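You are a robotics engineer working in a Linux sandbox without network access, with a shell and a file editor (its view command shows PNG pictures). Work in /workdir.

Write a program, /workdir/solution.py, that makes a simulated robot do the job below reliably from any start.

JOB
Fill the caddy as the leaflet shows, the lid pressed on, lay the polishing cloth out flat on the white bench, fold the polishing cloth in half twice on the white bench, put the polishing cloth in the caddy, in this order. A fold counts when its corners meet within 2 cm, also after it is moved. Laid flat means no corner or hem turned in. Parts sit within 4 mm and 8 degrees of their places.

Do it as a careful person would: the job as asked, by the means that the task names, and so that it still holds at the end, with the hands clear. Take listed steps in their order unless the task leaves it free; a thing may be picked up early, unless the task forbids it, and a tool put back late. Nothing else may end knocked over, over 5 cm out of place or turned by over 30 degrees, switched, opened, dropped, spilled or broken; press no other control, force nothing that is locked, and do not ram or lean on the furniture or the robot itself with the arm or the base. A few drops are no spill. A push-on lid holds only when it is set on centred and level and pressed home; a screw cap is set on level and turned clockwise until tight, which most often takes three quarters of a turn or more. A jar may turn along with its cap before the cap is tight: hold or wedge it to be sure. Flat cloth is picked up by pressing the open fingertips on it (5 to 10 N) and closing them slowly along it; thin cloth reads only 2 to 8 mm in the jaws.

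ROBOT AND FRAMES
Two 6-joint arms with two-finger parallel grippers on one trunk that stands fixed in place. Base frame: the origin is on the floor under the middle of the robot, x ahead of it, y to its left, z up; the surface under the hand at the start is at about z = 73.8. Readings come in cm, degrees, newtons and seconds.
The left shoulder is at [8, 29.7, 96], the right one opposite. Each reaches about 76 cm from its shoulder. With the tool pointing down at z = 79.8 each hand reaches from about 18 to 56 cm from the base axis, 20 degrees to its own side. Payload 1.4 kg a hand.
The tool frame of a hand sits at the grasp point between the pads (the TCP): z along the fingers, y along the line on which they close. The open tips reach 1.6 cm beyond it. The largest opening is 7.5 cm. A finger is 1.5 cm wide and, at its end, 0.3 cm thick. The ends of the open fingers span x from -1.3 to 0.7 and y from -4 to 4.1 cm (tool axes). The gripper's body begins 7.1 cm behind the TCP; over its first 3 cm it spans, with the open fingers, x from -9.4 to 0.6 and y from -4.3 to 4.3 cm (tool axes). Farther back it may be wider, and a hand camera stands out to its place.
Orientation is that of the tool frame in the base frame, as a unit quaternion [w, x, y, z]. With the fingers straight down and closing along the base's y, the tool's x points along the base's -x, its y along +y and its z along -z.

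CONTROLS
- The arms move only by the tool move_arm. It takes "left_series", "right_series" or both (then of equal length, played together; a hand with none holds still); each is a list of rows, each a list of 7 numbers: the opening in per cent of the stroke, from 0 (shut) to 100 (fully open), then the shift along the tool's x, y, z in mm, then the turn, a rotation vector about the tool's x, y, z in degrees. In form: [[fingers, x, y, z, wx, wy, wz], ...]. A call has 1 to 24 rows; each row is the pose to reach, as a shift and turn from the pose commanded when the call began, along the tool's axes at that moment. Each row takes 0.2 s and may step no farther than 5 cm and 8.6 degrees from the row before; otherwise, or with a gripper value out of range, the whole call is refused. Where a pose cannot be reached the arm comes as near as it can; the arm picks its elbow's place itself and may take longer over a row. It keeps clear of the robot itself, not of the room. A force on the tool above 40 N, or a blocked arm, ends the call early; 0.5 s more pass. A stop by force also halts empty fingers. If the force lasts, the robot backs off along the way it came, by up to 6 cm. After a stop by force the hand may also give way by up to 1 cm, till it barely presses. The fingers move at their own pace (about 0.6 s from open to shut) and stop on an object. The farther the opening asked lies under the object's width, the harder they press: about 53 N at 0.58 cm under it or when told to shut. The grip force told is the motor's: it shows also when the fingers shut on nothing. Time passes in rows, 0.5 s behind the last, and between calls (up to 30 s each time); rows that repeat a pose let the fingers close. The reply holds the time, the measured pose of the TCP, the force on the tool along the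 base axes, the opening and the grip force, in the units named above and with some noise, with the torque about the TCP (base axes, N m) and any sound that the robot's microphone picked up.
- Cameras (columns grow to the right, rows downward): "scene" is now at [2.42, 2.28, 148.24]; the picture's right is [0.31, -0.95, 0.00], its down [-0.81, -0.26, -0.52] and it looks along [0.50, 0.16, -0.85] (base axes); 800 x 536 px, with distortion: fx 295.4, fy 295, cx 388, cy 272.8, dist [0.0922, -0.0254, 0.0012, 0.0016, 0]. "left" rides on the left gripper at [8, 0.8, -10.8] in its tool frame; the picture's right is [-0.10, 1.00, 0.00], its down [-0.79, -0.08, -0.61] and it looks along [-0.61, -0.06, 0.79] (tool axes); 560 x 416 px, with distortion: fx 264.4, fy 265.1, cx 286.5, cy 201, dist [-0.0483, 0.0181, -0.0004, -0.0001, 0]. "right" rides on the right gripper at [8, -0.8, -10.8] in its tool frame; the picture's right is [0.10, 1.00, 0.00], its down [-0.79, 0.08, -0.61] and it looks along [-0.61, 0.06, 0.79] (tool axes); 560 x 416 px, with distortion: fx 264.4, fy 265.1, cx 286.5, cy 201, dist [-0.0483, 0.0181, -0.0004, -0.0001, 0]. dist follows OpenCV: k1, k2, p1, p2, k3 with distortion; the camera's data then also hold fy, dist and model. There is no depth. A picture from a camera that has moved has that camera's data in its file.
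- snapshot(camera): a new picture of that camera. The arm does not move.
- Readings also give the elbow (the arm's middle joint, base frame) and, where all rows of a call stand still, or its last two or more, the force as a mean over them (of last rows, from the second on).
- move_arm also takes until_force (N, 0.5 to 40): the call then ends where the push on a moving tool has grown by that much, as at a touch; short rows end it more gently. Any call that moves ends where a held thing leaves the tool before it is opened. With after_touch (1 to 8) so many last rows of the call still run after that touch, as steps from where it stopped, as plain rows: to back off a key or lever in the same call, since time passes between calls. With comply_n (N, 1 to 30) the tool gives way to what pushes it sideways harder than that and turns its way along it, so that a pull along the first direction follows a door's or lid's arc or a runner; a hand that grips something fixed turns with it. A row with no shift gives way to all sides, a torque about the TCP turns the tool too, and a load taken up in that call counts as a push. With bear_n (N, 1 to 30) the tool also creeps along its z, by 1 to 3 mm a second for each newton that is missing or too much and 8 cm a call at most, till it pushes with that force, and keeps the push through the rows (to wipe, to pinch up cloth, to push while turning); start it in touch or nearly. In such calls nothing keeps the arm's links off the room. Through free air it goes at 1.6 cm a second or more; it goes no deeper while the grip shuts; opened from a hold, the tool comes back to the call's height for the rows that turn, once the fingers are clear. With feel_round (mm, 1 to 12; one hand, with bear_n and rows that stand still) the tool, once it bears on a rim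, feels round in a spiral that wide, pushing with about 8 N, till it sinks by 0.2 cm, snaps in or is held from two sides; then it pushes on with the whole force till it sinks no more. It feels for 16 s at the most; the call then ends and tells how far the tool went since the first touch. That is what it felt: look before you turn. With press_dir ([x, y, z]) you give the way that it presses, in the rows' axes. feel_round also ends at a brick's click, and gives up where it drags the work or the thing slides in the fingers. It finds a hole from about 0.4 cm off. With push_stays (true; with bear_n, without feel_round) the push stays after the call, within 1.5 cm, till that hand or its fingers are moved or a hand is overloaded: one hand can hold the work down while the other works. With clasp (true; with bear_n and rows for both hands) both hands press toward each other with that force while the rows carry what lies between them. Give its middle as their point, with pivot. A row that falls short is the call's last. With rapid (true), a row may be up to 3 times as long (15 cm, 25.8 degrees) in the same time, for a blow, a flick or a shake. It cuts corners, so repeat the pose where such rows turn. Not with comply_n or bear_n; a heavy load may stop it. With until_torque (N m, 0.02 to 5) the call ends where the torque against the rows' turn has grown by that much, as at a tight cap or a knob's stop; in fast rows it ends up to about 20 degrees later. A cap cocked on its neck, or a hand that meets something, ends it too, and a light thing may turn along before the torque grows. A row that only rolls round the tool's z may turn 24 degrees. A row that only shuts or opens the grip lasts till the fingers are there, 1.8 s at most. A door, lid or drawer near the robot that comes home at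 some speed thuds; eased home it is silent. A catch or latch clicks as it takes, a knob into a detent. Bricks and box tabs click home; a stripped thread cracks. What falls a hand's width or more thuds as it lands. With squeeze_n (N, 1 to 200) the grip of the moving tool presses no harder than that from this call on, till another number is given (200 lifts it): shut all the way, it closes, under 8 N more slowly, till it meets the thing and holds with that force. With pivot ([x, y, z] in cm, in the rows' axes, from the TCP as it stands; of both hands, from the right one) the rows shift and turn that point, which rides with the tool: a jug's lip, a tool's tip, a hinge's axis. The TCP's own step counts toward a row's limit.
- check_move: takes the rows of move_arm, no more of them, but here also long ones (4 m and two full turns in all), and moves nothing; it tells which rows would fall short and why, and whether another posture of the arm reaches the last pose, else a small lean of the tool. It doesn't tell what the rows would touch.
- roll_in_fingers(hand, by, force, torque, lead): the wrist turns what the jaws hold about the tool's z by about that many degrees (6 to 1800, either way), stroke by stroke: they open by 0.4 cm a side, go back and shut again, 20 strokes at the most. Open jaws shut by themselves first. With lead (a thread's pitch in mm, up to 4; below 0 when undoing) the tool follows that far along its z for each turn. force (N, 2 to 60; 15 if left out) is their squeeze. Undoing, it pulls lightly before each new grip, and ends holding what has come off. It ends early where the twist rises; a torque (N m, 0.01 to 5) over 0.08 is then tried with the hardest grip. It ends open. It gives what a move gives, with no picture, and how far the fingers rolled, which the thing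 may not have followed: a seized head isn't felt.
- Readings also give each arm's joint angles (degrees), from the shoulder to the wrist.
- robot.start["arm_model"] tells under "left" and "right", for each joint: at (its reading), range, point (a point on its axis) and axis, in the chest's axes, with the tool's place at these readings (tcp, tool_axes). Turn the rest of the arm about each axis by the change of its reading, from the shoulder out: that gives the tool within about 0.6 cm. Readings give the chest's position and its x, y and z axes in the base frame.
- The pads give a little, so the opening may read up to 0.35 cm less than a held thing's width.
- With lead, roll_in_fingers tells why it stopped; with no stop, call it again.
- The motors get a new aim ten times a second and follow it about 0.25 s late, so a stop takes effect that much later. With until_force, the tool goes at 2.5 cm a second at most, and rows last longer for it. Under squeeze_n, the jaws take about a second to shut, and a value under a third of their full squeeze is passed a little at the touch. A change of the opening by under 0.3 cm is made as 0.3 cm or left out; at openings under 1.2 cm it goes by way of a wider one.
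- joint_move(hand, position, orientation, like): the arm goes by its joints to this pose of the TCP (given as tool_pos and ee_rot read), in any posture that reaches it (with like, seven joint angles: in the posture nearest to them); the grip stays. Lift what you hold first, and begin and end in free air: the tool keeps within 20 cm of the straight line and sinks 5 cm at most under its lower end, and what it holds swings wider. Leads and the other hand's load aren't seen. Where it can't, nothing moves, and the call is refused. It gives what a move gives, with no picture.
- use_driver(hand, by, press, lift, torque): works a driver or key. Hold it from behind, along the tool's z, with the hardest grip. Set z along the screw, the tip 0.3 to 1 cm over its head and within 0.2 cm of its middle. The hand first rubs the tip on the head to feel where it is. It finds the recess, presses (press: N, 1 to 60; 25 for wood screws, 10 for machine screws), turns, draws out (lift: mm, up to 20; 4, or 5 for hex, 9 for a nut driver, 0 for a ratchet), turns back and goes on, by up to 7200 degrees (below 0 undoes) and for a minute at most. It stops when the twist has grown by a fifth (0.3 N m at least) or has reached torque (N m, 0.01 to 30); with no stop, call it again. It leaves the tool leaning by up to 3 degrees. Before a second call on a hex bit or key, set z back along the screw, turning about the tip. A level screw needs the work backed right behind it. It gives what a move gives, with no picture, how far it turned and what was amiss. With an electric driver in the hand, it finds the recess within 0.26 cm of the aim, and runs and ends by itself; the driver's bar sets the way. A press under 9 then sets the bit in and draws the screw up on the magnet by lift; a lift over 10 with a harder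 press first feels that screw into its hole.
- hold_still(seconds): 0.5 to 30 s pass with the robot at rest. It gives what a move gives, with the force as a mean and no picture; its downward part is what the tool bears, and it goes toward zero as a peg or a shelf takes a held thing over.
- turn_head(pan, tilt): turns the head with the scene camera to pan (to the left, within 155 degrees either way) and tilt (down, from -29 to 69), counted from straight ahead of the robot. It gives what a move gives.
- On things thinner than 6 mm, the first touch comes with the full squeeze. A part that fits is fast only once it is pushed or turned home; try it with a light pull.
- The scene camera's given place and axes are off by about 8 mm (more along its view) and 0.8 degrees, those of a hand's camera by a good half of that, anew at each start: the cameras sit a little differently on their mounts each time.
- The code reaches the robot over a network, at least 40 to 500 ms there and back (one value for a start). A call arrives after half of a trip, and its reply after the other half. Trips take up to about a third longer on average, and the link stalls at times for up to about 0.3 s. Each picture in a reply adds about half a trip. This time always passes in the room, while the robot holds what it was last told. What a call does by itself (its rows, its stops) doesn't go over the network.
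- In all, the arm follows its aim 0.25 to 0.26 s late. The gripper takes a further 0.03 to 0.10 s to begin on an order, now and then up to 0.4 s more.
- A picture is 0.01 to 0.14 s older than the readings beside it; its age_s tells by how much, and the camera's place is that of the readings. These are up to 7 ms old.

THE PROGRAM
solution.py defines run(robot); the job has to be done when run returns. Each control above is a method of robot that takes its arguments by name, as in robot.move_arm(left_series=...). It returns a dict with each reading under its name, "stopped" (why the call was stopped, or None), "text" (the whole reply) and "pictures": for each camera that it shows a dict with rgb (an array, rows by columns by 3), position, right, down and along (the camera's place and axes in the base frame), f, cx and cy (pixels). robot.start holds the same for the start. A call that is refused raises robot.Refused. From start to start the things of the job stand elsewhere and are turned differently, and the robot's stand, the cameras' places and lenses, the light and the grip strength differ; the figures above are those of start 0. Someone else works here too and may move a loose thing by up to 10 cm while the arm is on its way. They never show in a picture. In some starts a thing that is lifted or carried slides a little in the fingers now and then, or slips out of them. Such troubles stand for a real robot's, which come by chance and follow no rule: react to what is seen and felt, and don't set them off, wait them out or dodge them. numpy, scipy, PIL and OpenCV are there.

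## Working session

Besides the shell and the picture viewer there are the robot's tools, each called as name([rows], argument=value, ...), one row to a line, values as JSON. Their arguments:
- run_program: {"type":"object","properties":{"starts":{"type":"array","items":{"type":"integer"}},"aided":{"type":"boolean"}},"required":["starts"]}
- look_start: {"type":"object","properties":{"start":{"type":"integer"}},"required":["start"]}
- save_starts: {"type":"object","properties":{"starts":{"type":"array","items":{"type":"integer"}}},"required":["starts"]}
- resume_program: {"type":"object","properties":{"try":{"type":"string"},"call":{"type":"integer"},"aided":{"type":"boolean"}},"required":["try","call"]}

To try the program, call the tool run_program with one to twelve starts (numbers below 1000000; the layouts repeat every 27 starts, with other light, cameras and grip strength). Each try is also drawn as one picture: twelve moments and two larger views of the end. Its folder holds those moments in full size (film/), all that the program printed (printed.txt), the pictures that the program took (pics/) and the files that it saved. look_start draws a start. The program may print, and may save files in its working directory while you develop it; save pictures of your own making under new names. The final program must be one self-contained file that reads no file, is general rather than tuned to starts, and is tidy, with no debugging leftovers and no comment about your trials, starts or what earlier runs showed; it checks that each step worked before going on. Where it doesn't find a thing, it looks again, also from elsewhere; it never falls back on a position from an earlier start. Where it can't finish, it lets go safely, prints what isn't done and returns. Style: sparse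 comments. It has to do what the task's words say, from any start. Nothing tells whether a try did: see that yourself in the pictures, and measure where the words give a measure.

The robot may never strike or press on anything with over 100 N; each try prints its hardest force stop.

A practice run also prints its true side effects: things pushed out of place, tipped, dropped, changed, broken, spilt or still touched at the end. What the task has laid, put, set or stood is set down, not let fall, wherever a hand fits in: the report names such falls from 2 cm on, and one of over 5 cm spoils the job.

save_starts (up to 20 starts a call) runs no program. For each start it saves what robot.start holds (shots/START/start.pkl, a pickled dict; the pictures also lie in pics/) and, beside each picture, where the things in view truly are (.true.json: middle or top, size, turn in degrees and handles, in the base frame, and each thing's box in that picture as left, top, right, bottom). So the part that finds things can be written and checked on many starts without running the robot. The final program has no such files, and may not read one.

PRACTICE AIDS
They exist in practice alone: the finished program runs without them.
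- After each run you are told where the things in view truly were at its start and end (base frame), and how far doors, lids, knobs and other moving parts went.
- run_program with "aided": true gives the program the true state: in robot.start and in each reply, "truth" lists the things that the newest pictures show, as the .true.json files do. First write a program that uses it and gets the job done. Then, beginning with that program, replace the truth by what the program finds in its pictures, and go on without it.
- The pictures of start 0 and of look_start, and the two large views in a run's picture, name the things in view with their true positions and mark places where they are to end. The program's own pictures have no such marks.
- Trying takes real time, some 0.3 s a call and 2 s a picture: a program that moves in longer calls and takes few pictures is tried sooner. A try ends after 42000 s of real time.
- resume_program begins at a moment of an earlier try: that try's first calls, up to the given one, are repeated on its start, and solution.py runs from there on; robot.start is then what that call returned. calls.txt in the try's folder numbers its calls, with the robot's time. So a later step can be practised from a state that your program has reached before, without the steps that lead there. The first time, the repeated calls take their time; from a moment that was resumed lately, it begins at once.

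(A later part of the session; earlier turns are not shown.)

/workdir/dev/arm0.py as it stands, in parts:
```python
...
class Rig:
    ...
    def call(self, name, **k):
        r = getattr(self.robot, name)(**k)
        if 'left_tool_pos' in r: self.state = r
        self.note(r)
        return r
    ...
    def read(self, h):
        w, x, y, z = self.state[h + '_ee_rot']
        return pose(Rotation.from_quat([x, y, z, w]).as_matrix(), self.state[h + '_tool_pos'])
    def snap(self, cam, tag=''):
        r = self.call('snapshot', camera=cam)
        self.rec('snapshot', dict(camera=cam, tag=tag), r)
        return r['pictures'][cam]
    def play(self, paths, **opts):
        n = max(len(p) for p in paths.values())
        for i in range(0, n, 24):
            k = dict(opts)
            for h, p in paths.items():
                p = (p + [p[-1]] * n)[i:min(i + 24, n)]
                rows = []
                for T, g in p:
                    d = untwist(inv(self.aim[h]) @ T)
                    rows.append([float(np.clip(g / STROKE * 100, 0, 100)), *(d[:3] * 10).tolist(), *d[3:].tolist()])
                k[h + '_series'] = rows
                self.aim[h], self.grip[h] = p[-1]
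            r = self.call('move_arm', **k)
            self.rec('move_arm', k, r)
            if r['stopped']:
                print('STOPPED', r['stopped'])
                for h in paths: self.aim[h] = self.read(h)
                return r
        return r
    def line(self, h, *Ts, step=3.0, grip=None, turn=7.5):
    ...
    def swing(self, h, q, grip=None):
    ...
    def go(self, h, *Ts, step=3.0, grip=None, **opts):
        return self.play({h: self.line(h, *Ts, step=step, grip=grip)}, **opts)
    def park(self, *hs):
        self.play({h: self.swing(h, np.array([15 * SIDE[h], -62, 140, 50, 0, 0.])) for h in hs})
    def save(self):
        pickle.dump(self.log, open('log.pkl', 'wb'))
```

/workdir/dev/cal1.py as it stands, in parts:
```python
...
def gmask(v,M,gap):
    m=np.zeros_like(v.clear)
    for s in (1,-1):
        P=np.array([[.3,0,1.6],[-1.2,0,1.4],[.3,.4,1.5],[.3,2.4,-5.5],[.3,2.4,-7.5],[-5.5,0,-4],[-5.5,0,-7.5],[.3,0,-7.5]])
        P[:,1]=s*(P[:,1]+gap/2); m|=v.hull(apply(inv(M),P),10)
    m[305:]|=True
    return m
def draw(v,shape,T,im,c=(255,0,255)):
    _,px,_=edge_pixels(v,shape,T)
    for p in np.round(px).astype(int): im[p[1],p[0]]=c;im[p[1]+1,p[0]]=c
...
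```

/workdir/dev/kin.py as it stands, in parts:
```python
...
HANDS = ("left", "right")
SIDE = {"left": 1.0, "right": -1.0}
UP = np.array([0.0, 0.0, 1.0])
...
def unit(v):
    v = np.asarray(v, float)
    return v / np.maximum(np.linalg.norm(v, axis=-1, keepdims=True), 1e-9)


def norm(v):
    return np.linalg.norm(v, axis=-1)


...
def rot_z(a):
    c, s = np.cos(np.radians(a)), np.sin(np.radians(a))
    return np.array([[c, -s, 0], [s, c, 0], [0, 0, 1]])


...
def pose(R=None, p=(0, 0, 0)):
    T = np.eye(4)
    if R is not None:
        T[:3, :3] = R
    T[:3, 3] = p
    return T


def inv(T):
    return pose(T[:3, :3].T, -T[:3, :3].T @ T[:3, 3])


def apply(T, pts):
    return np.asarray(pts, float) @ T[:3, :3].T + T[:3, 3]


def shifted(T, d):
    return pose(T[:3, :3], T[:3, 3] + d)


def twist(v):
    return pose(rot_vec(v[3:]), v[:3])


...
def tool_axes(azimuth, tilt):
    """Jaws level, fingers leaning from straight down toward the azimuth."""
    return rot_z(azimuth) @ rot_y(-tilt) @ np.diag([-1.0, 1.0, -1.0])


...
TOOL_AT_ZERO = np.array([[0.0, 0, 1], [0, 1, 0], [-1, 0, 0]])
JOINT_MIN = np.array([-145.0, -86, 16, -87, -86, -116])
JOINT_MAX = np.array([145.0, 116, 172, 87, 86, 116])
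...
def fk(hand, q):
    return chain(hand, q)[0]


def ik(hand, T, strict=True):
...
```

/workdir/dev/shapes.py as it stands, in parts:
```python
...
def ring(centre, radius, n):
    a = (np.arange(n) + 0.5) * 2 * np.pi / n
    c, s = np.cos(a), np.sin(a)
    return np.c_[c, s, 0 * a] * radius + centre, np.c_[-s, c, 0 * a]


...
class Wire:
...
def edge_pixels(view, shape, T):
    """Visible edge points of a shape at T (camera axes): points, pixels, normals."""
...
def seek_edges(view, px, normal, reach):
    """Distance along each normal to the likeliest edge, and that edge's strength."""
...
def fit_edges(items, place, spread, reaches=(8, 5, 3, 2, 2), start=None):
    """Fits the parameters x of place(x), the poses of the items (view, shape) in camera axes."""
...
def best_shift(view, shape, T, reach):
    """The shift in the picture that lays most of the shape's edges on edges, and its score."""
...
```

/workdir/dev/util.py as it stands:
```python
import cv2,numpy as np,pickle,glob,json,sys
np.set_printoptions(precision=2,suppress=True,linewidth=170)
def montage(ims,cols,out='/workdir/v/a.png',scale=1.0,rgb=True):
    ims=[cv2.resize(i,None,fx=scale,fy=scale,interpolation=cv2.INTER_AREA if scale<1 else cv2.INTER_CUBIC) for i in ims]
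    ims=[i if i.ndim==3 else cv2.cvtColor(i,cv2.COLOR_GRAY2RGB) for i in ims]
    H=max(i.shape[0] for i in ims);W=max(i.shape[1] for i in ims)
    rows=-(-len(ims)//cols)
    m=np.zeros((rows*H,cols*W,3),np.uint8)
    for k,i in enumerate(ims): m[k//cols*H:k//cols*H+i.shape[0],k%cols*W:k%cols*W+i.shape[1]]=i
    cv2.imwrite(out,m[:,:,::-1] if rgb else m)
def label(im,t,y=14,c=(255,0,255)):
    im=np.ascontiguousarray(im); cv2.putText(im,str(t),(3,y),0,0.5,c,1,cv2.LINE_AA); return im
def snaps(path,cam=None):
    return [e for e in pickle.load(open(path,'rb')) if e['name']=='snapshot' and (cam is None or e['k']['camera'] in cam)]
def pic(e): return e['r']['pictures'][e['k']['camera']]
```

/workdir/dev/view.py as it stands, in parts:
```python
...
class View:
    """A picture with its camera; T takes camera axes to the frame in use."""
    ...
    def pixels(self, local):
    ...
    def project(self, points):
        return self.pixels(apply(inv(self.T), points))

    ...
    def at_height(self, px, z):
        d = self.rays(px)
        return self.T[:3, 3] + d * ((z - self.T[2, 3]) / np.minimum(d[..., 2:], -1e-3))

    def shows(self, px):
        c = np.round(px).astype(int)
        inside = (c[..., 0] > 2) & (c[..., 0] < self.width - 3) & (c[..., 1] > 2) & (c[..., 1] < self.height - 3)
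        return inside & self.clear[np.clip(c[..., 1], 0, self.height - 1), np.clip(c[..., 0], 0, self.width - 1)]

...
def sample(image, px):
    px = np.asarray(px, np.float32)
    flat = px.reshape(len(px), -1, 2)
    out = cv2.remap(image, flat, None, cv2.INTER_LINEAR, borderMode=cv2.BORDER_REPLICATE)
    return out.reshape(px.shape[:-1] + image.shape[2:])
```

```bash
cd /workdir; sed -i 's/JOINT_MIN = np.array(\[-145.0, -86,/JOINT_MIN = np.array([-145.0, -52,/' dev/kin.py
python3 - <<'E'
s=open('/workdir/dev/arm0.py').read()
s=s.replace('''            if r['stopped']:
                print('STOPPED', r['stopped'])
                for h in paths: self.aim[h] = self.read(h)
                return r
''','''            short = [a+str(r[a]) for a in r if 'out of reach' in a]
            if r['stopped'] or short:
                print('STOPPED', r['stopped'], short)
                for h in paths: self.sync(h)
                return r
''').replace("[15 * SIDE[h], -62, 140, 50, 0, 0.]","[5 * SIDE[h], -48, 130, 50, 0, 0.]")
s+='''
    def sync(self, h):
        T = shifted(self.read(h), UP*0.5)
        x, y, z, w = Rotation.from_matrix(T[:3, :3]).as_quat()
        try:
            self.call('joint_move', hand=h, position=T[:3, 3].tolist(), orientation=[w, x, y, z])
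        except self.robot.Refused as e:
            print('sync refused', e)
        self.aim[h] = T
    def q(self, h):
        return ik(h, self.read(h), False)
    def lag(self, h):
        return self.q(h) - ik(h, self.aim[h], False)
    def settle(self, h, T, n=3):
        for _ in range(n):
            self.go(h, fk(h, ik(h, T, False) - self.lag(h)))
    def hold(self, h, grip, n=1, **o):
        return self.play({h: [(self.aim[h], grip)] * n}, **o)
'''
open('/workdir/dev/arm0.py','w').write(s)
E
cat > dev/e2.py <<'E'
def run(robot):
    np.set_printoptions(precision=2,suppress=True)
    r = Rig(robot)
    for h in HANDS: r.sync(h)
    q0 = {h: ik(h, pose(tool_axes(-20*SIDE[h], 20), [45, 15*SIDE[h], 92])) for h in HANDS}
    r.play({h: r.swing(h, q0[h]) for h in HANDS})
    for g in (0, 2, 4.5, 7.5):
        r.play({h: [(r.aim[h], g)]*3 for h in HANDS})
        for h in HANDS: r.snap(h, 'finger')
    D = []
    for a in list(np.arange(0, 3.1, .3)) + list(np.arange(2.7, -1.6, -.3)) + list(np.arange(-1.2, 2, .3)) + [1.8]*3:
        r.play({h: [(fk(h, q0[h] + a*np.array([-SIDE[h],1,-1,1,1,1])), 7.5)] for h in HANDS})
        D.append([a, *(r.q('left') - q0['left']), *(r.q('right') - q0['right'])])
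    np.save('fr.npy', D)
    r.park(*HANDS)
    r.snap('scene')
    h = 'left'
    c = r.truth['polishing cloth']; z0 = r.truth['white bench_top']['top'][2]
    p = np.array(c['own_corners'][3]); p[:2] += unit(np.array(c['centre'][:2]) - p[:2]) * 2.0
    R = tool_axes(30, 10)
    T = pose(R, [*p[:2], z0]); T = shifted(T, -R[:, 2] * 1.6)
    r.play({h: r.swing(h, ik(h, shifted(T, UP * 10)), 3.0)})
    r.settle(h, shifted(T, UP * 3))
    r.snap(h)
    A = r.aim[h]
    for dz in np.arange(1, 6.1, 1):
        r.go(h, shifted(A, -UP * dz))
        print(dz, r.read(h)[:3, 3] - T[:3, 3], r.state[h + '_wrist_force'])
    r.snap(h)
    r.play({h: [(r.aim[h], g) for g in (2.5, 2, 1.5, 1, 0.5, 0, 0, 0)]})
    print('gap', r.state[h + '_finger_gap'], r.state[h + '_finger_force'])
    r.snap(h)
    r.go(h, shifted(A, UP * 8)); r.snap(h)
    print('gap', r.state[h + '_finger_gap'])
    r.go(h, pose(tool_axes(0, 60), [48, 25, 104]), pose(tool_axes(0, 80), [48, 25, 122]))
    r.play({'right': r.swing('right', ik('right', pose(tool_axes(75, 45), [38, -10, 98])))})
    r.snap('scene'); r.snap('right'); r.snap(h)
    print(r.truth['polishing cloth'], r.state[h + '_finger_gap'])
    r.save()
E
cat dev/kin.py dev/arm0.py dev/e2.py > solution.py
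```

```text
(no output)
```

run_program(starts=[3], aided=true)

```text
start 3: the program ran to its end; ended at 86 s after 78 calls; force stops 0; side effects: wk cloth is still touched; picture: runs/006_start3/film.png
truly, at the start (base frame, cm): caddy middle [38.9, -30.1, 74.5], turned -96.0 degrees; beeswax tin middle [38.7, -8.6, 75.2], turned 177.0 degrees; round wax brush middle [37.3, -0.1, 78.5], turned -103.0 degrees; small oil flask middle [54.3, -4.5, 77.2], turned -39.0 degrees; cork block middle [45.6, -13.1, 75.4], turned -171.0 degrees; tin lid middle [63.9, 1.7, 73.6], turned 84.0 degrees; polishing cloth middle [48.8, 32.1, 75.2], its own corners [[54.7, 28.9, 73.1], [58.0, 35.3, 74.0], [48.8, 36.9, 77.3], [39.2, 24.1, 73.2]], 19% lying open; white bench top [60.6, -2.1, 73.0], turned -96.0 degrees; caddy top [34.9, -29.7, 73.6], turned -96.0 degrees; brush stand middle [52.3, -14.2, 74.2], turned -96.0 degrees
truly, at the end (base frame, cm): caddy middle [38.9, -30.1, 74.5], turned -96.0 degrees; beeswax tin middle [38.7, -8.6, 75.2], turned 177.0 degrees; round wax brush middle [37.3, -0.1, 78.5], turned -103.0 degrees; small oil flask middle [54.3, -4.5, 77.2], turned -39.0 degrees; cork block middle [45.6, -13.1, 75.4], turned -171.0 degrees; tin lid middle [63.9, 1.7, 73.6], turned 84.0 degrees; polishing cloth middle [50.6, 25.1, 109.1], its own corners [[47.2, 29.5, 91.4], [55.4, 22.0, 97.8], [44.1, 27.8, 120.8], [44.9, 20.8, 108.9]], 11% lying open; white bench top [60.6, -2.1, 73.0], turned -96.0 degrees; caddy top [34.9, -29.7, 73.6], turned -96.0 degrees; brush stand middle [52.3, -14.2, 74.2], turned -96.0 degrees
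1.0 [-0.08  0.01  2.16] [-0.4, -0.1, 2.4]
2.0 [ 0.11 -0.03  1.23] [-1.4, 0.6, 2.8]
3.0 [ 0.08 -0.01  0.19] [-1.7, 1.1, 3.3]
4.0 [ 0.09 -0.04  0.09] [-1.5, -0.4, 8.8]
5.0 [ 0.09 -0.02  0.02] [-5.3, 0.2, 16.5]
6.0 [ 0.12  0.06 -0.08] [-8.6, 1.1, 24.9]
gap 0.0 46.9
gap 0.0
{'name': 'polishing cloth', 'centre': [50.6, 25.1, 109.1], 'corners': [[56.0, 19.4, 98.4], [52.6, 31.5, 95.7], [44.1, 27.8, 120.8], [44.9, 20.9, 108.9]], 'top_z': 126.2, 'own_corners': [[47.2, 29.5, 91.4], [55.4, 22.0, 97.8], [44.1, 27.8, 120.8], [44.9, 20.9, 108.9]], 'lies_open': 0.11} 0.0
```

```bash
cd /workdir; python3 - <<'E'
import sys; sys.path.insert(0,'/workdir/dev')
from util import *
D=np.load('runs/006_start3/fr.npy')
im=np.full((420,1260,3),255,np.uint8)
for j in range(12):
    sg=[-1,1,-1,1,1,1,1,1,-1,1,1,1][j]
    ox,oy=j%6*210+80,j//6*210+130
    y=D[:,1+j]*sg;y=y-y.mean()+.75
    for k in range(-2,4):
        cv2.line(im,(ox+k*36,oy-110),(ox+k*36,oy+72),(220,)*3);cv2.line(im,(ox-72,oy-k*36),(ox+110,oy-k*36),(220,)*3)
    P=np.c_[ox+D[:,0]*36,oy-y*36].astype(np.int32)
    cv2.polylines(im,[P],False,(0,0,200),1,cv2.LINE_AA)
    for p in P: cv2.circle(im,tuple(map(int,p)),2,(200,0,0),-1)
cv2.imwrite('v/b.png',im)
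S=snaps('runs/006_start3/log.pkl')[9:]
montage([pic(e)['rgb'][::-1,::-1] if e['k']['camera']!='scene' else pic(e)['rgb'][:416,:560] for e in S],4,scale=.7)
E
```

```text
(no output)
```

View /workdir/v/a.png

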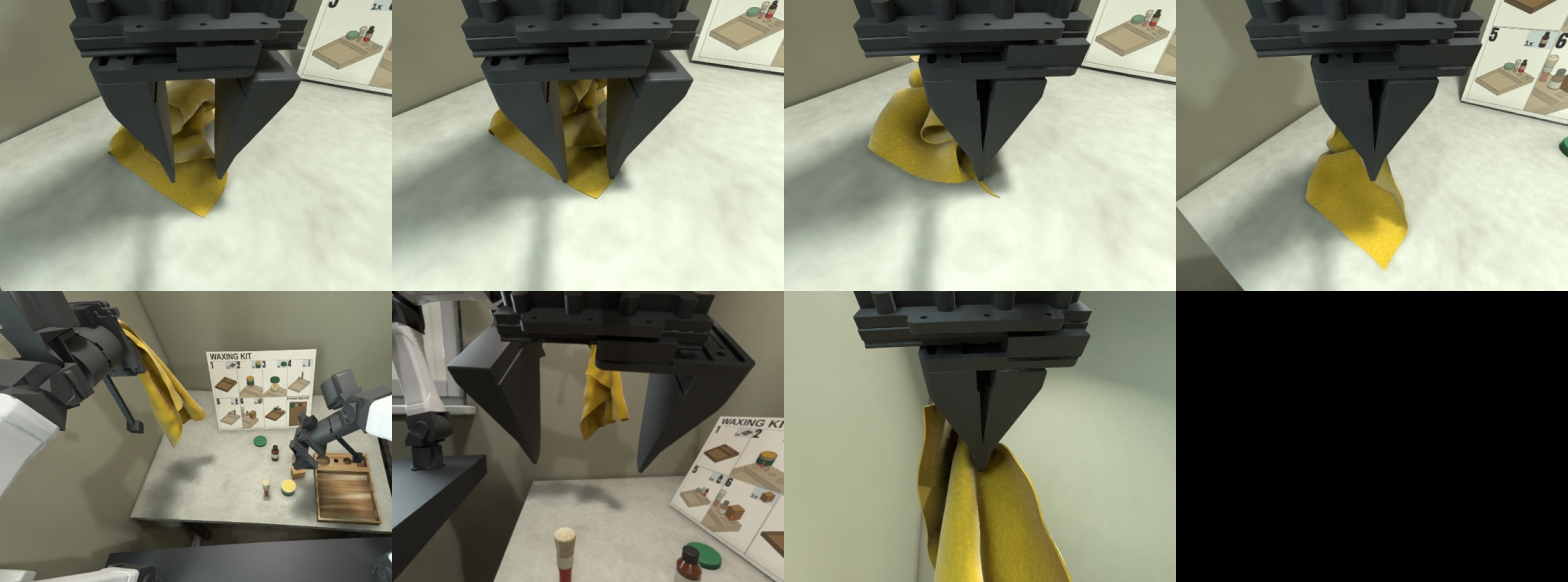

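View /workdir/v/b.png

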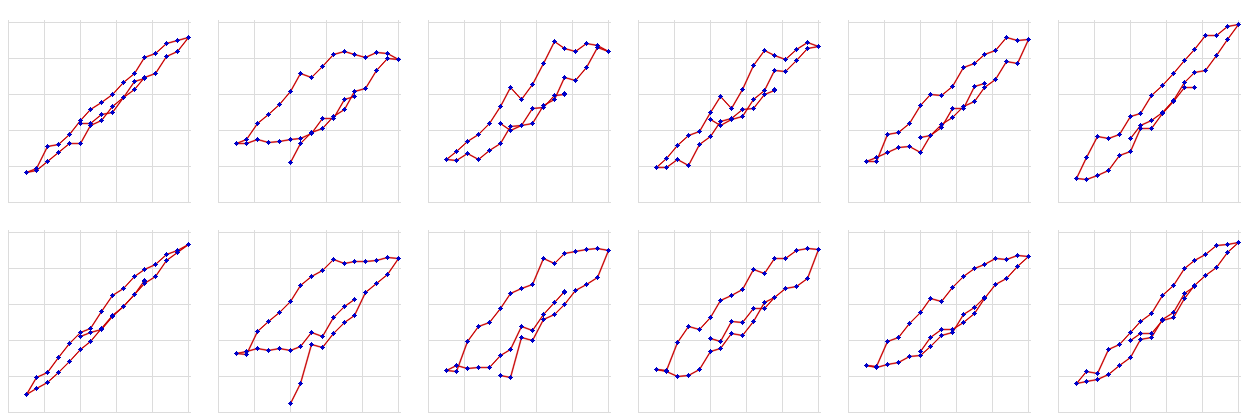

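```bash
cd /workdir; python3 - <<'E'
import sys; sys.path.insert(0,'/workdir/dev')
from util import *
L=pickle.load(open('runs/006_start3/log.pkl','rb'))
known=('clock','left_','right_','chest','head','left joints','right joints')
for e in L[-16:]:
    c=e['truth']['polishing cloth']
    print(e['name'],e['state']['clock'],e['state']['left_tool_pos'],e['state']['left_finger_gap'],c['own_corners'],[l for l in e['r']['text'].split('\n') if not l.startswith(known)])
S=snaps('runs/006_start3/log.pkl')[9:]
montage([pic(e)['rgb'][::-1,::-1][80:400,110:400] for e in S[1:4]],3,scale=1.7)
J=np.array([e['state']['right_joint angles'] for e in L[13:40]]);print(J[:,[0,1,3,4,5,6]].T)
E
```

```text
move_arm 62.8 [40.42, 25.25, 76.74] 3.0 [[54.7, 28.9, 73.1], [58.0, 35.3, 74.0], [48.8, 36.9, 77.3], [39.2, 24.1, 73.2]] []
move_arm 63.8 [40.61, 25.21, 75.81] 3.0 [[54.7, 28.9, 73.1], [58.0, 35.3, 74.0], [48.8, 36.9, 77.3], [39.3, 24.1, 73.2]] []
move_arm 64.7 [40.58, 25.23, 74.77] 3.0 [[54.7, 28.9, 73.1], [58.0, 35.3, 74.0], [48.9, 36.9, 77.1], [39.3, 24.2, 73.1]] []
move_arm 65.7 [40.59, 25.2, 74.67] 3.0 [[54.7, 28.9, 73.1], [58.0, 35.3, 74.0], [48.9, 36.9, 77.1], [39.3, 24.2, 73.1]] []
move_arm 66.7 [40.59, 25.22, 74.6] 3.0 [[54.7, 28.9, 73.1], [58.0, 35.3, 74.0], [48.9, 36.9, 77.1], [39.3, 24.2, 73.1]] []
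move_arm 67.6 [40.62, 25.3, 74.5] 3.0 [[54.7, 28.9, 73.1], [58.0, 35.3, 74.0], [48.9, 36.9, 77.1], [39.3, 24.2, 73.1]] []
snapshot 67.6 [40.62, 25.3, 74.5] 3.0 [[54.7, 28.9, 73.1], [58.0, 35.3, 74.0], [48.9, 36.9, 77.1], [39.3, 24.2, 73.1]] ['taken']
move_arm 76.0 [41.42, 24.87, 74.53] 0.0 [[54.7, 28.9, 73.1], [58.0, 35.3, 74.0], [48.3, 36.2, 78.0], [40.5, 23.0, 73.1]] []
snapshot 76.0 [41.42, 24.87, 74.53] 0.0 [[54.7, 28.9, 73.1], [58.0, 35.3, 74.0], [48.3, 36.2, 78.0], [40.5, 23.0, 73.1]] ['taken']
move_arm 78.2 [39.89, 25.33, 84.21] 0.0 [[54.7, 28.9, 73.1], [58.0, 35.3, 74.0], [43.7, 32.9, 79.9], [36.7, 22.7, 73.1]] []
snapshot 78.2 [39.89, 25.33, 84.21] 0.0 [[54.7, 28.9, 73.1], [58.0, 35.3, 74.0], [43.7, 32.8, 79.8], [36.7, 22.7, 73.1]] ['taken']
move_arm 82.1 [48.35, 24.93, 120.78] 0.0 [[48.1, 30.2, 91.4], [55.7, 21.2, 97.9], [44.0, 27.9, 121.0], [44.7, 21.4, 108.9]] []
move_arm 84.9 [48.36, 24.92, 120.77] 0.0 [[47.3, 29.4, 91.4], [55.4, 22.0, 97.8], [44.1, 27.8, 120.8], [44.8, 20.9, 108.9]] []
snapshot 84.9 [48.36, 24.92, 120.77] 0.0 [[47.1, 29.5, 91.4], [55.4, 22.0, 97.7], [44.1, 27.8, 120.8], [44.8, 20.9, 108.9]] ['taken']
snapshot 84.9 [48.36, 24.92, 120.77] 0.0 [[47.3, 29.5, 91.4], [55.5, 22.0, 97.8], [44.1, 27.8, 120.8], [44.9, 20.8, 108.9]] ['taken']
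snapshot 84.9 [48.36, 24.92, 120.77] 0.0 [[47.2, 29.5, 91.4], [55.4, 22.0, 97.8], [44.1, 27.8, 120.8], [44.9, 20.9, 108.9]] ['taken']
[[21.2 21.4 21.5 21.8 22.1 22.4 22.7 22.9 23.4 23.6 23.8 23.6 23.5 23.3 23.1 22.9 22.6 22.4 21.9 21.5 21.4 21.1 20.7 20.3 20.1 19.6 19.8]
 [22.4 23.  24.  24.  24.4 24.7 24.9 25.5 25.7 25.9 26.4 26.4 26.4 26.4 26.4 26.3 26.4 26.2 26.  25.7 25.3 25.  24.7 24.4 23.9 23.9 23.8]
 [89.9 89.8 88.8 88.8 88.3 88.  87.9 87.4 87.3 87.2 86.4 86.3 86.4 86.4 86.4 86.6 86.6 87.1 87.2 87.6 87.9 88.2 88.5 88.9 89.6 89.6 89.6]
 [47.2 47.2 47.7 47.7 48.1 48.2 48.3 48.7 48.7 48.8 49.6 49.6 49.6 49.4 49.4 49.1 49.1 48.7 48.6 48.3 47.8 47.6 47.6 47.1 46.5 46.5 46.2]
 [90.7 90.4 90.2 90.2 89.9 89.7 89.3 88.9 88.7 88.4 88.1 88.1 88.1 88.2 88.4 88.5 88.6 88.9 89.3 89.4 89.8 90.  90.4 90.6 91.2 91.1 91.2]
 [ 1.2  1.3  1.4  1.8  1.8  2.3  2.6  3.   3.1  3.5  3.8  3.8  3.7  3.5  3.4  3.1  2.7  2.3  1.8  1.7  1.4  1.   0.8  0.2  0.2 -0.2 -0.1]]
```

View /workdir/v/a.png

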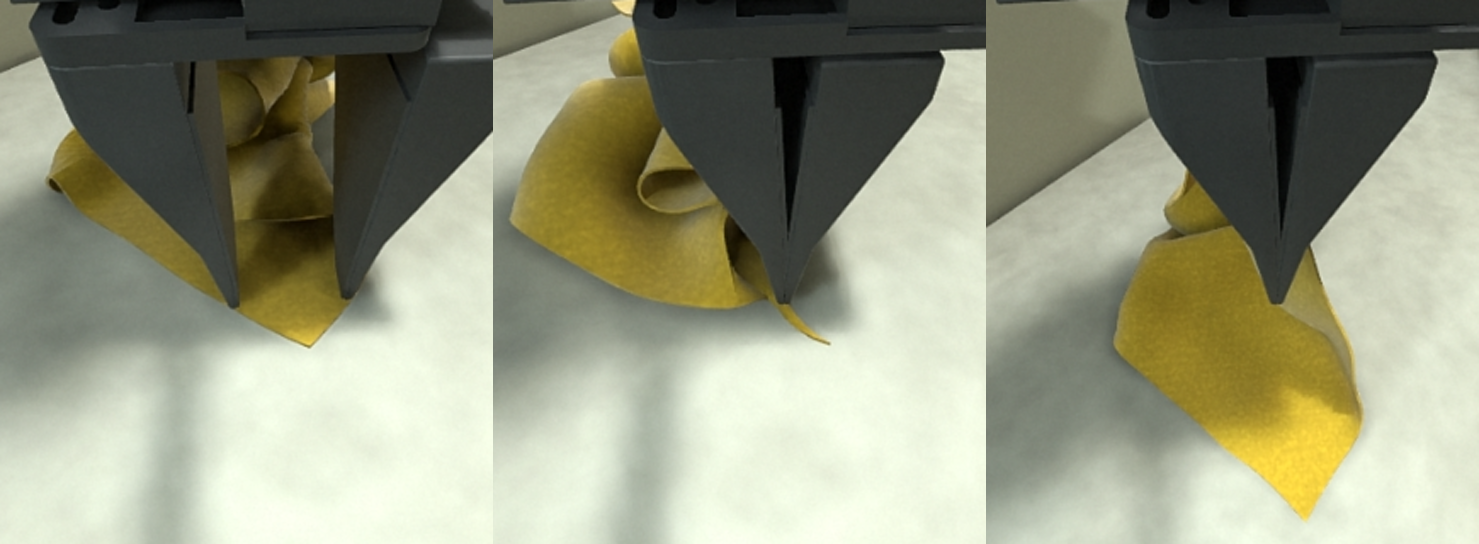

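```bash
cd /workdir; cat > dev/cal4.py <<'E'
import sys; sys.path.insert(0,'/workdir/dev')
from cal1 import *
M0={'left':twist(np.array([7.91,0.69,-10.78,-28.44,-31.41,91.78])),'right':twist(np.array([7.91,-0.77,-10.94,-30.6,-27.73,81.06]))}
V=np.array([[0.2,2.35,-4.7],[0.2,0.65,-0.7],[0.25,0.15,1.5],[-0.2,0,1.55],[-1.1,0,1.35],[-2.9,0,-0.5],[-4.6,0,-3.2]])
def fing(V,gap):
    parts=[]
    for s in (1,-1):
        W=(V+[0,gap/2,0])*[1,s,1]
        for a,b,n in ((0,1,14),(1,2,8),(2,3,1),(3,4,3),(4,5,8),(5,6,8)):
            if gap<4 and a>=2: continue
            parts.append((W[a]+(np.arange(n)[:,None]+.5)/n*(W[b]-W[a]),np.tile(unit(W[b]-W[a]),(n,1))))
    return Wire(parts)
groups=[]
for f in sorted(glob.glob('shots/*/start.pkl')):
    d=pickle.load(open(f,'rb'))
    for h in HANDS: groups.append(dict(h=h,vs=[(View(d['pictures'][h]),d[h+'_finger_gap'])],w=1))
S=[e for e in snaps('runs/006_start3/log.pkl') if e['k']['tag']=='finger']
for h in HANDS: groups.append(dict(h=h,vs=[(View(pic(e)),e['state'][h+'_finger_gap']) for e in S[::-1] if e['k']['camera']==h],w=5))
SP=[.35]*3+[.3]*3
for g in groups:
    v,gap=g['vs'][0];sh=fing(V,gap);best=None
    for z in (-.6,0,.6):
        d,sc=best_shift(v,sh,inv(M0[g['h']]@pose(None,[0,0,z])),24)
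        f=fit_edges([(v,sh)],lambda x:[inv(M0[g['h']]@twist(x))],SP,(9,6,4,3,2),np.r_[-d/265*12,z,0,0,0])
        if best is None or f.support[0]>best.support[0]: best=f
    g['x']=best.x;del v.maps
for it in range(5):
    H=np.eye(21)*3;b=np.zeros(21)
    for g in groups:
        items=[(v,fing(V,gap)) for v,gap in g['vs']];pl=lambda x:[inv(M0[g['h']]@twist(x))]*len(items)
        f=fit_edges(items,pl,SP,(4,3,2),g['x']);g['x']=x=f.x;g['sup']=f.support[0]
        if g['sup']<.5: continue
        A=[];B=[];Dd=[]
        for (v,sh),(_,gap) in zip(items,g['vs']):
            T=pl(x)[0];P,px,n=edge_pixels(v,sh,T);d,st=seek_edges(v,px,n,5 if it<2 else 3)
            w=np.sqrt(np.clip((st-.04)/.12,0,1)/(1+(d/(3 if it<2 else 1.2))**2)**2)[:,None]
            A.append(w*np.column_stack([((v.pixels(apply(T,fing(V+1e-3*e.reshape(7,3),gap).parts[0]))-px)*n).sum(1)/1e-3 for e in np.eye(21)]))
            B.append(w*np.column_stack([((v.pixels(apply(pl(x+1e-3*e)[0],P))-px)*n).sum(1)/1e-3 for e in np.eye(6)]));Dd.append(d*w[:,0])
        A=np.vstack(A+[np.zeros((6,21))]);B=np.vstack(B+[np.diag(1/np.array(SP))]);d=np.concatenate(Dd+[-x/SP])
        Q=np.linalg.qr(B)[0];A=A-Q@(Q.T@A);H+=g['w']*A.T@A;b+=g['w']*A.T@d
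    for k in (10,13,16,19): H[k,k]+=1e9
    V=V+np.linalg.solve(H+np.eye(21)*300,b).reshape(7,3)
print(V.round(2).tolist())
print(np.array([g['sup'] for g in groups]))
for h in HANDS:
    X=np.array([g['x'] for g in groups if g['h']==h and g['sup']>.6]);print(h,X.mean(0),X.std(0))
ims=[]
for g in groups[-1:]+sorted(groups,key=lambda g:g['sup'])[:2]:
    for v,gap in g['vs']:
        im=v.rgb.copy();draw(v,fing(V,gap),inv(M0[g['h']]@twist(g['x'])),im);ims.append(im[::-1,::-1][60:280,60:500])
montage(ims,3,scale=1.1)
E
python3 dev/cal4.py
```

```text
[[0.77, 1.96, -4.86], [0.7, 0.67, -1.58], [0.64, 0.12, 1.63], [0.01, -0.0, 1.37], [-0.65, -0.0, 1.26], [-2.12, 0.0, -0.54], [-4.02, 0.0, -3.57]]
[0.98 0.98 0.98 0.98 0.98 1.   1.   0.98 0.99 0.97 0.98 0.92 0.99 0.98 0.98 0.95 0.97 0.91 0.96 0.47 1.   0.96 0.98 0.99 0.95 0.96 0.95 0.96 0.98 0.98 0.98 0.98 0.98
 0.97 0.96 0.99 0.98 0.94 0.98 0.95 0.97 0.98 0.95 0.92 0.99 0.96 0.95 0.97 0.98 0.95 0.98 0.93 0.99 0.99 0.98 0.98 0.98 0.96 0.99 0.98 0.96 0.98 0.97 0.96 1.   0.93
 1.   0.89 0.99 0.99 0.96 0.96 0.97 0.99 0.95 0.92 0.99 0.99 0.94 0.96 0.97 0.96 0.95 0.96 0.95 0.96 0.98 0.95 0.99 0.98 0.96 0.96 0.98 0.96 0.99 0.86 0.98 0.97 0.98
 0.96 0.97 0.96 0.96 0.95 0.98 0.96 0.99 0.96 0.96 0.96 0.98 0.98 0.92 0.98]
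left [ 0.05  0.1  -0.02  0.01  0.04  0.1 ] [0.27 0.25 0.48 0.07 0.07 0.16]
right [ 0.02  0.01  0.13 -0.02  0.   -0.03] [0.27 0.27 0.43 0.07 0.09 0.17]
```

View /workdir/v/a.png

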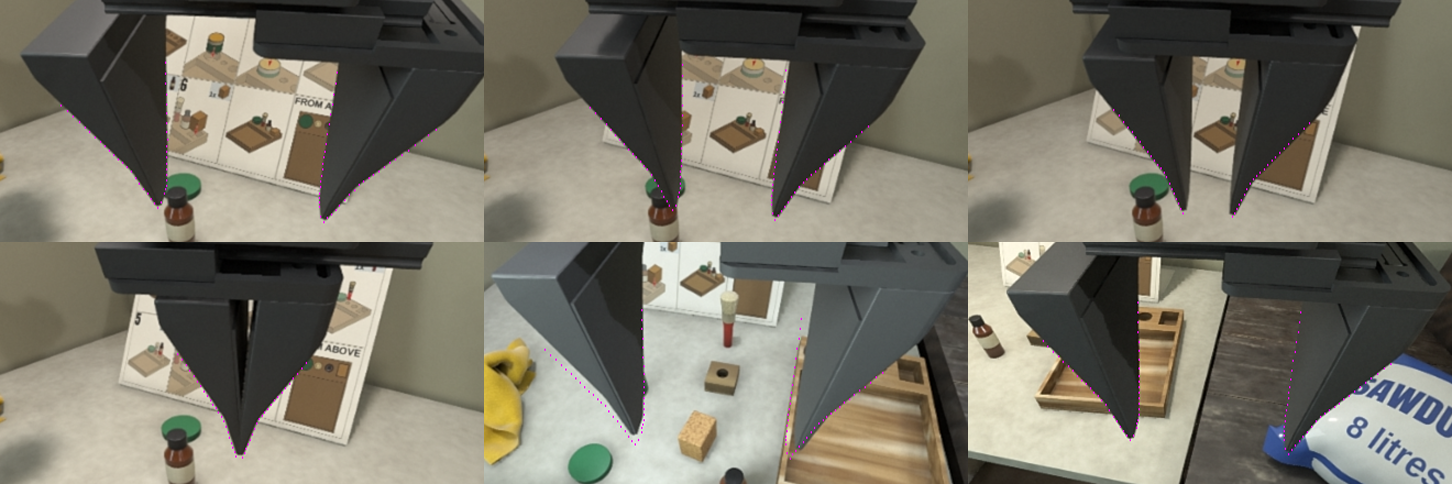

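```bash
cd /workdir; cat > dev/cal5.py <<'E'
import sys; sys.path.insert(0,'/workdir/dev')
from cal1 import *
O=pickle.load(open('v/cal2.pkl','rb'))
ims=[]
for name,H in (('round wax brush',11),('small oil flask',8.3),('beeswax tin',4.4),('tin lid',1.1)):
    c=[]
    for o in O:
        v=View(pic(o['e']));v.clear=~gmask(v,o['M'],7.5);v.T=o['C']@inv(o['T'])
        t=o['e']['truth'][name];p=np.array([*t['centre'][:2],o['C'][2,3]])
        B=np.vstack([ring(p+[0,0,z],t['size'][0]/2+.3,8)[0] for z in (0,H/2,H)])
        d=v.T[:3,3]-p-[0,0,H/2]
        if v.shows(v.project(B)).all() and apply(inv(v.T),p)[2]>0: c.append((norm(d)**3/norm(d[:2])**2,len(c),v,p,d))
    for _,_,v,p,d in sorted(c)[:2]:
        u=unit(np.cross(UP,d));w=2.5 if H>8 else 3.5
        X,Z=np.meshgrid(np.arange(-w,w,1/32),np.arange(13,-2,-1/32))
        im=sample(v.rgb,v.project(p+X[...,None]*u+Z[...,None]*UP)).copy()
        for z in range(0,13): im[int((13-z)*32),::6]=(255,0,255)
        for x in range(0,int(2*w)+1): im[::8,min(x*32,im.shape[1]-1)]=(0,0,255)
        ims.append(label(im,'%.0f %.0f'%(norm(d),np.degrees(np.arctan2(d[2],norm(d[:2]))))))
cv2.imwrite('v/a.png',np.hstack(ims)[:,:,::-1])
E
python3 dev/cal5.py
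```

```text
(no output)
```

View /workdir/v/a.png

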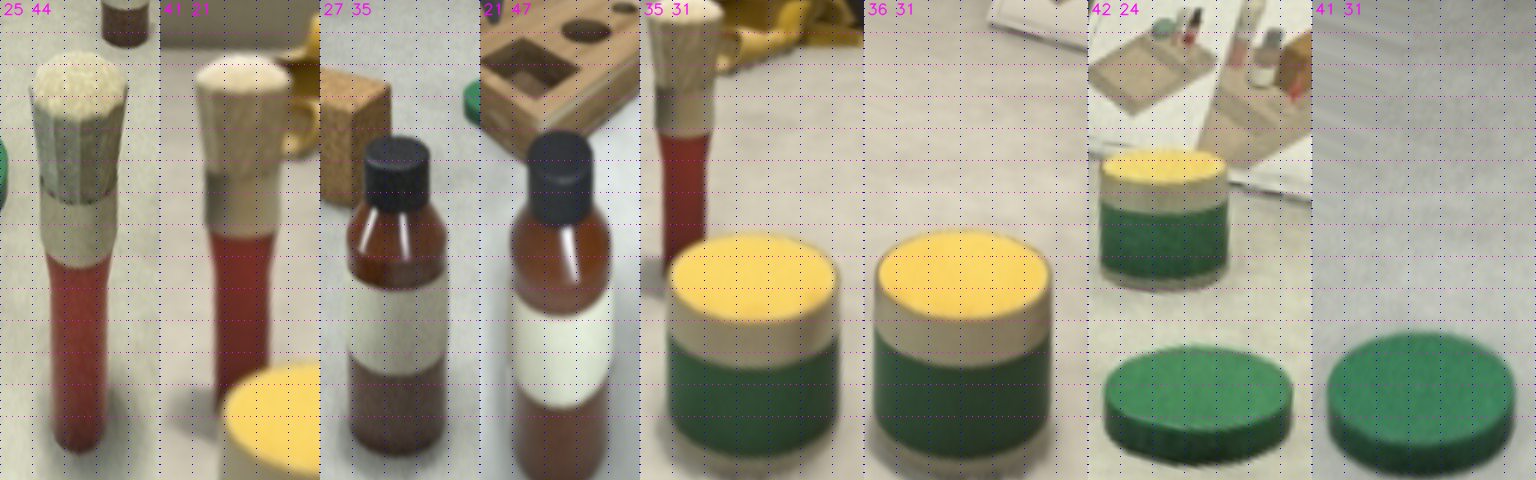

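```bash
cd /workdir; python3 - <<'E'
import sys; sys.path.insert(0,'/workdir/dev')
from cal1 import *
for s,pts in ((0,[[231,327],[149,454],[38,398],[0,391]]),(2,[[526,290],[618,408]]),(18,[[497,306],[592,399]]),(23,[[137,349],[650,354],[75,523]])):
    v=View(pickle.load(open(f'shots/{s}/start.pkl','rb'))['pictures']['scene'])
    print(s,v.at_height(np.array(pts,float),89.3).tolist())
# leaflet and sill
L=pickle.load(open('runs/003_start0/log.pkl','rb'))
v=View(L[2][2]['pictures']['scene'])
U=(np.array([[400,30],[836,88],[773,403],[405,341]])+.5)/3-.5+[180,90]
def f(x):
    T=pose(rot_z(x[2]),[x[0],x[1],73.8]);P=[[x[3],21,26.5],[x[3],-21,26.5],[0,-21,0.2],[0,21,0.2]]
    return (v.project(apply(T,P))-U).ravel()
s=optimize.least_squares(f,[70,20,9,8]);print(s.x,s.fun)
B=pose(rot_z(9),[57,19.7,73.8])
print(apply(inv(B),v.at_height((np.array([[297,203],[1078,277],[1176,893],[22,700]])+.5)/3-.5+[180,90],73.8)))
E
```

```text
0 [[14.294758359630421, 40.137017661276595, 89.3], [-8.18808127978671, 39.80784082195234, 89.3], [-6.661698694139352, 63.938397506170915, 89.3], [-7.705052342527516, 71.22193803380193, 89.3]]
2 [[15.628708111279554, -39.8672334598163, 89.3], [-8.571829571973911, -40.72448765178405, 89.3]]
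18 [[14.160942742871315, -41.123340578591055, 89.3], [-8.112492248295165, -41.38620151045603, 89.3]]
23 [[15.555331875645354, 39.689077949016955, 89.3], [18.04917172011112, -39.0983729293516, 89.3], [-6.339697845942183, 39.420377447403744, 89.29999999999998]]
[66.33 27.67  5.12 14.34] [-1.34 -0.53  1.18 -0.03 -0.12  0.28  0.25 -0.21]
[[ 32.51  47.25   0.  ]
 [ 33.63 -48.09   0.  ]
 [-35.68 -48.25   0.  ]
 [-34.85  47.59   0.  ]]
```

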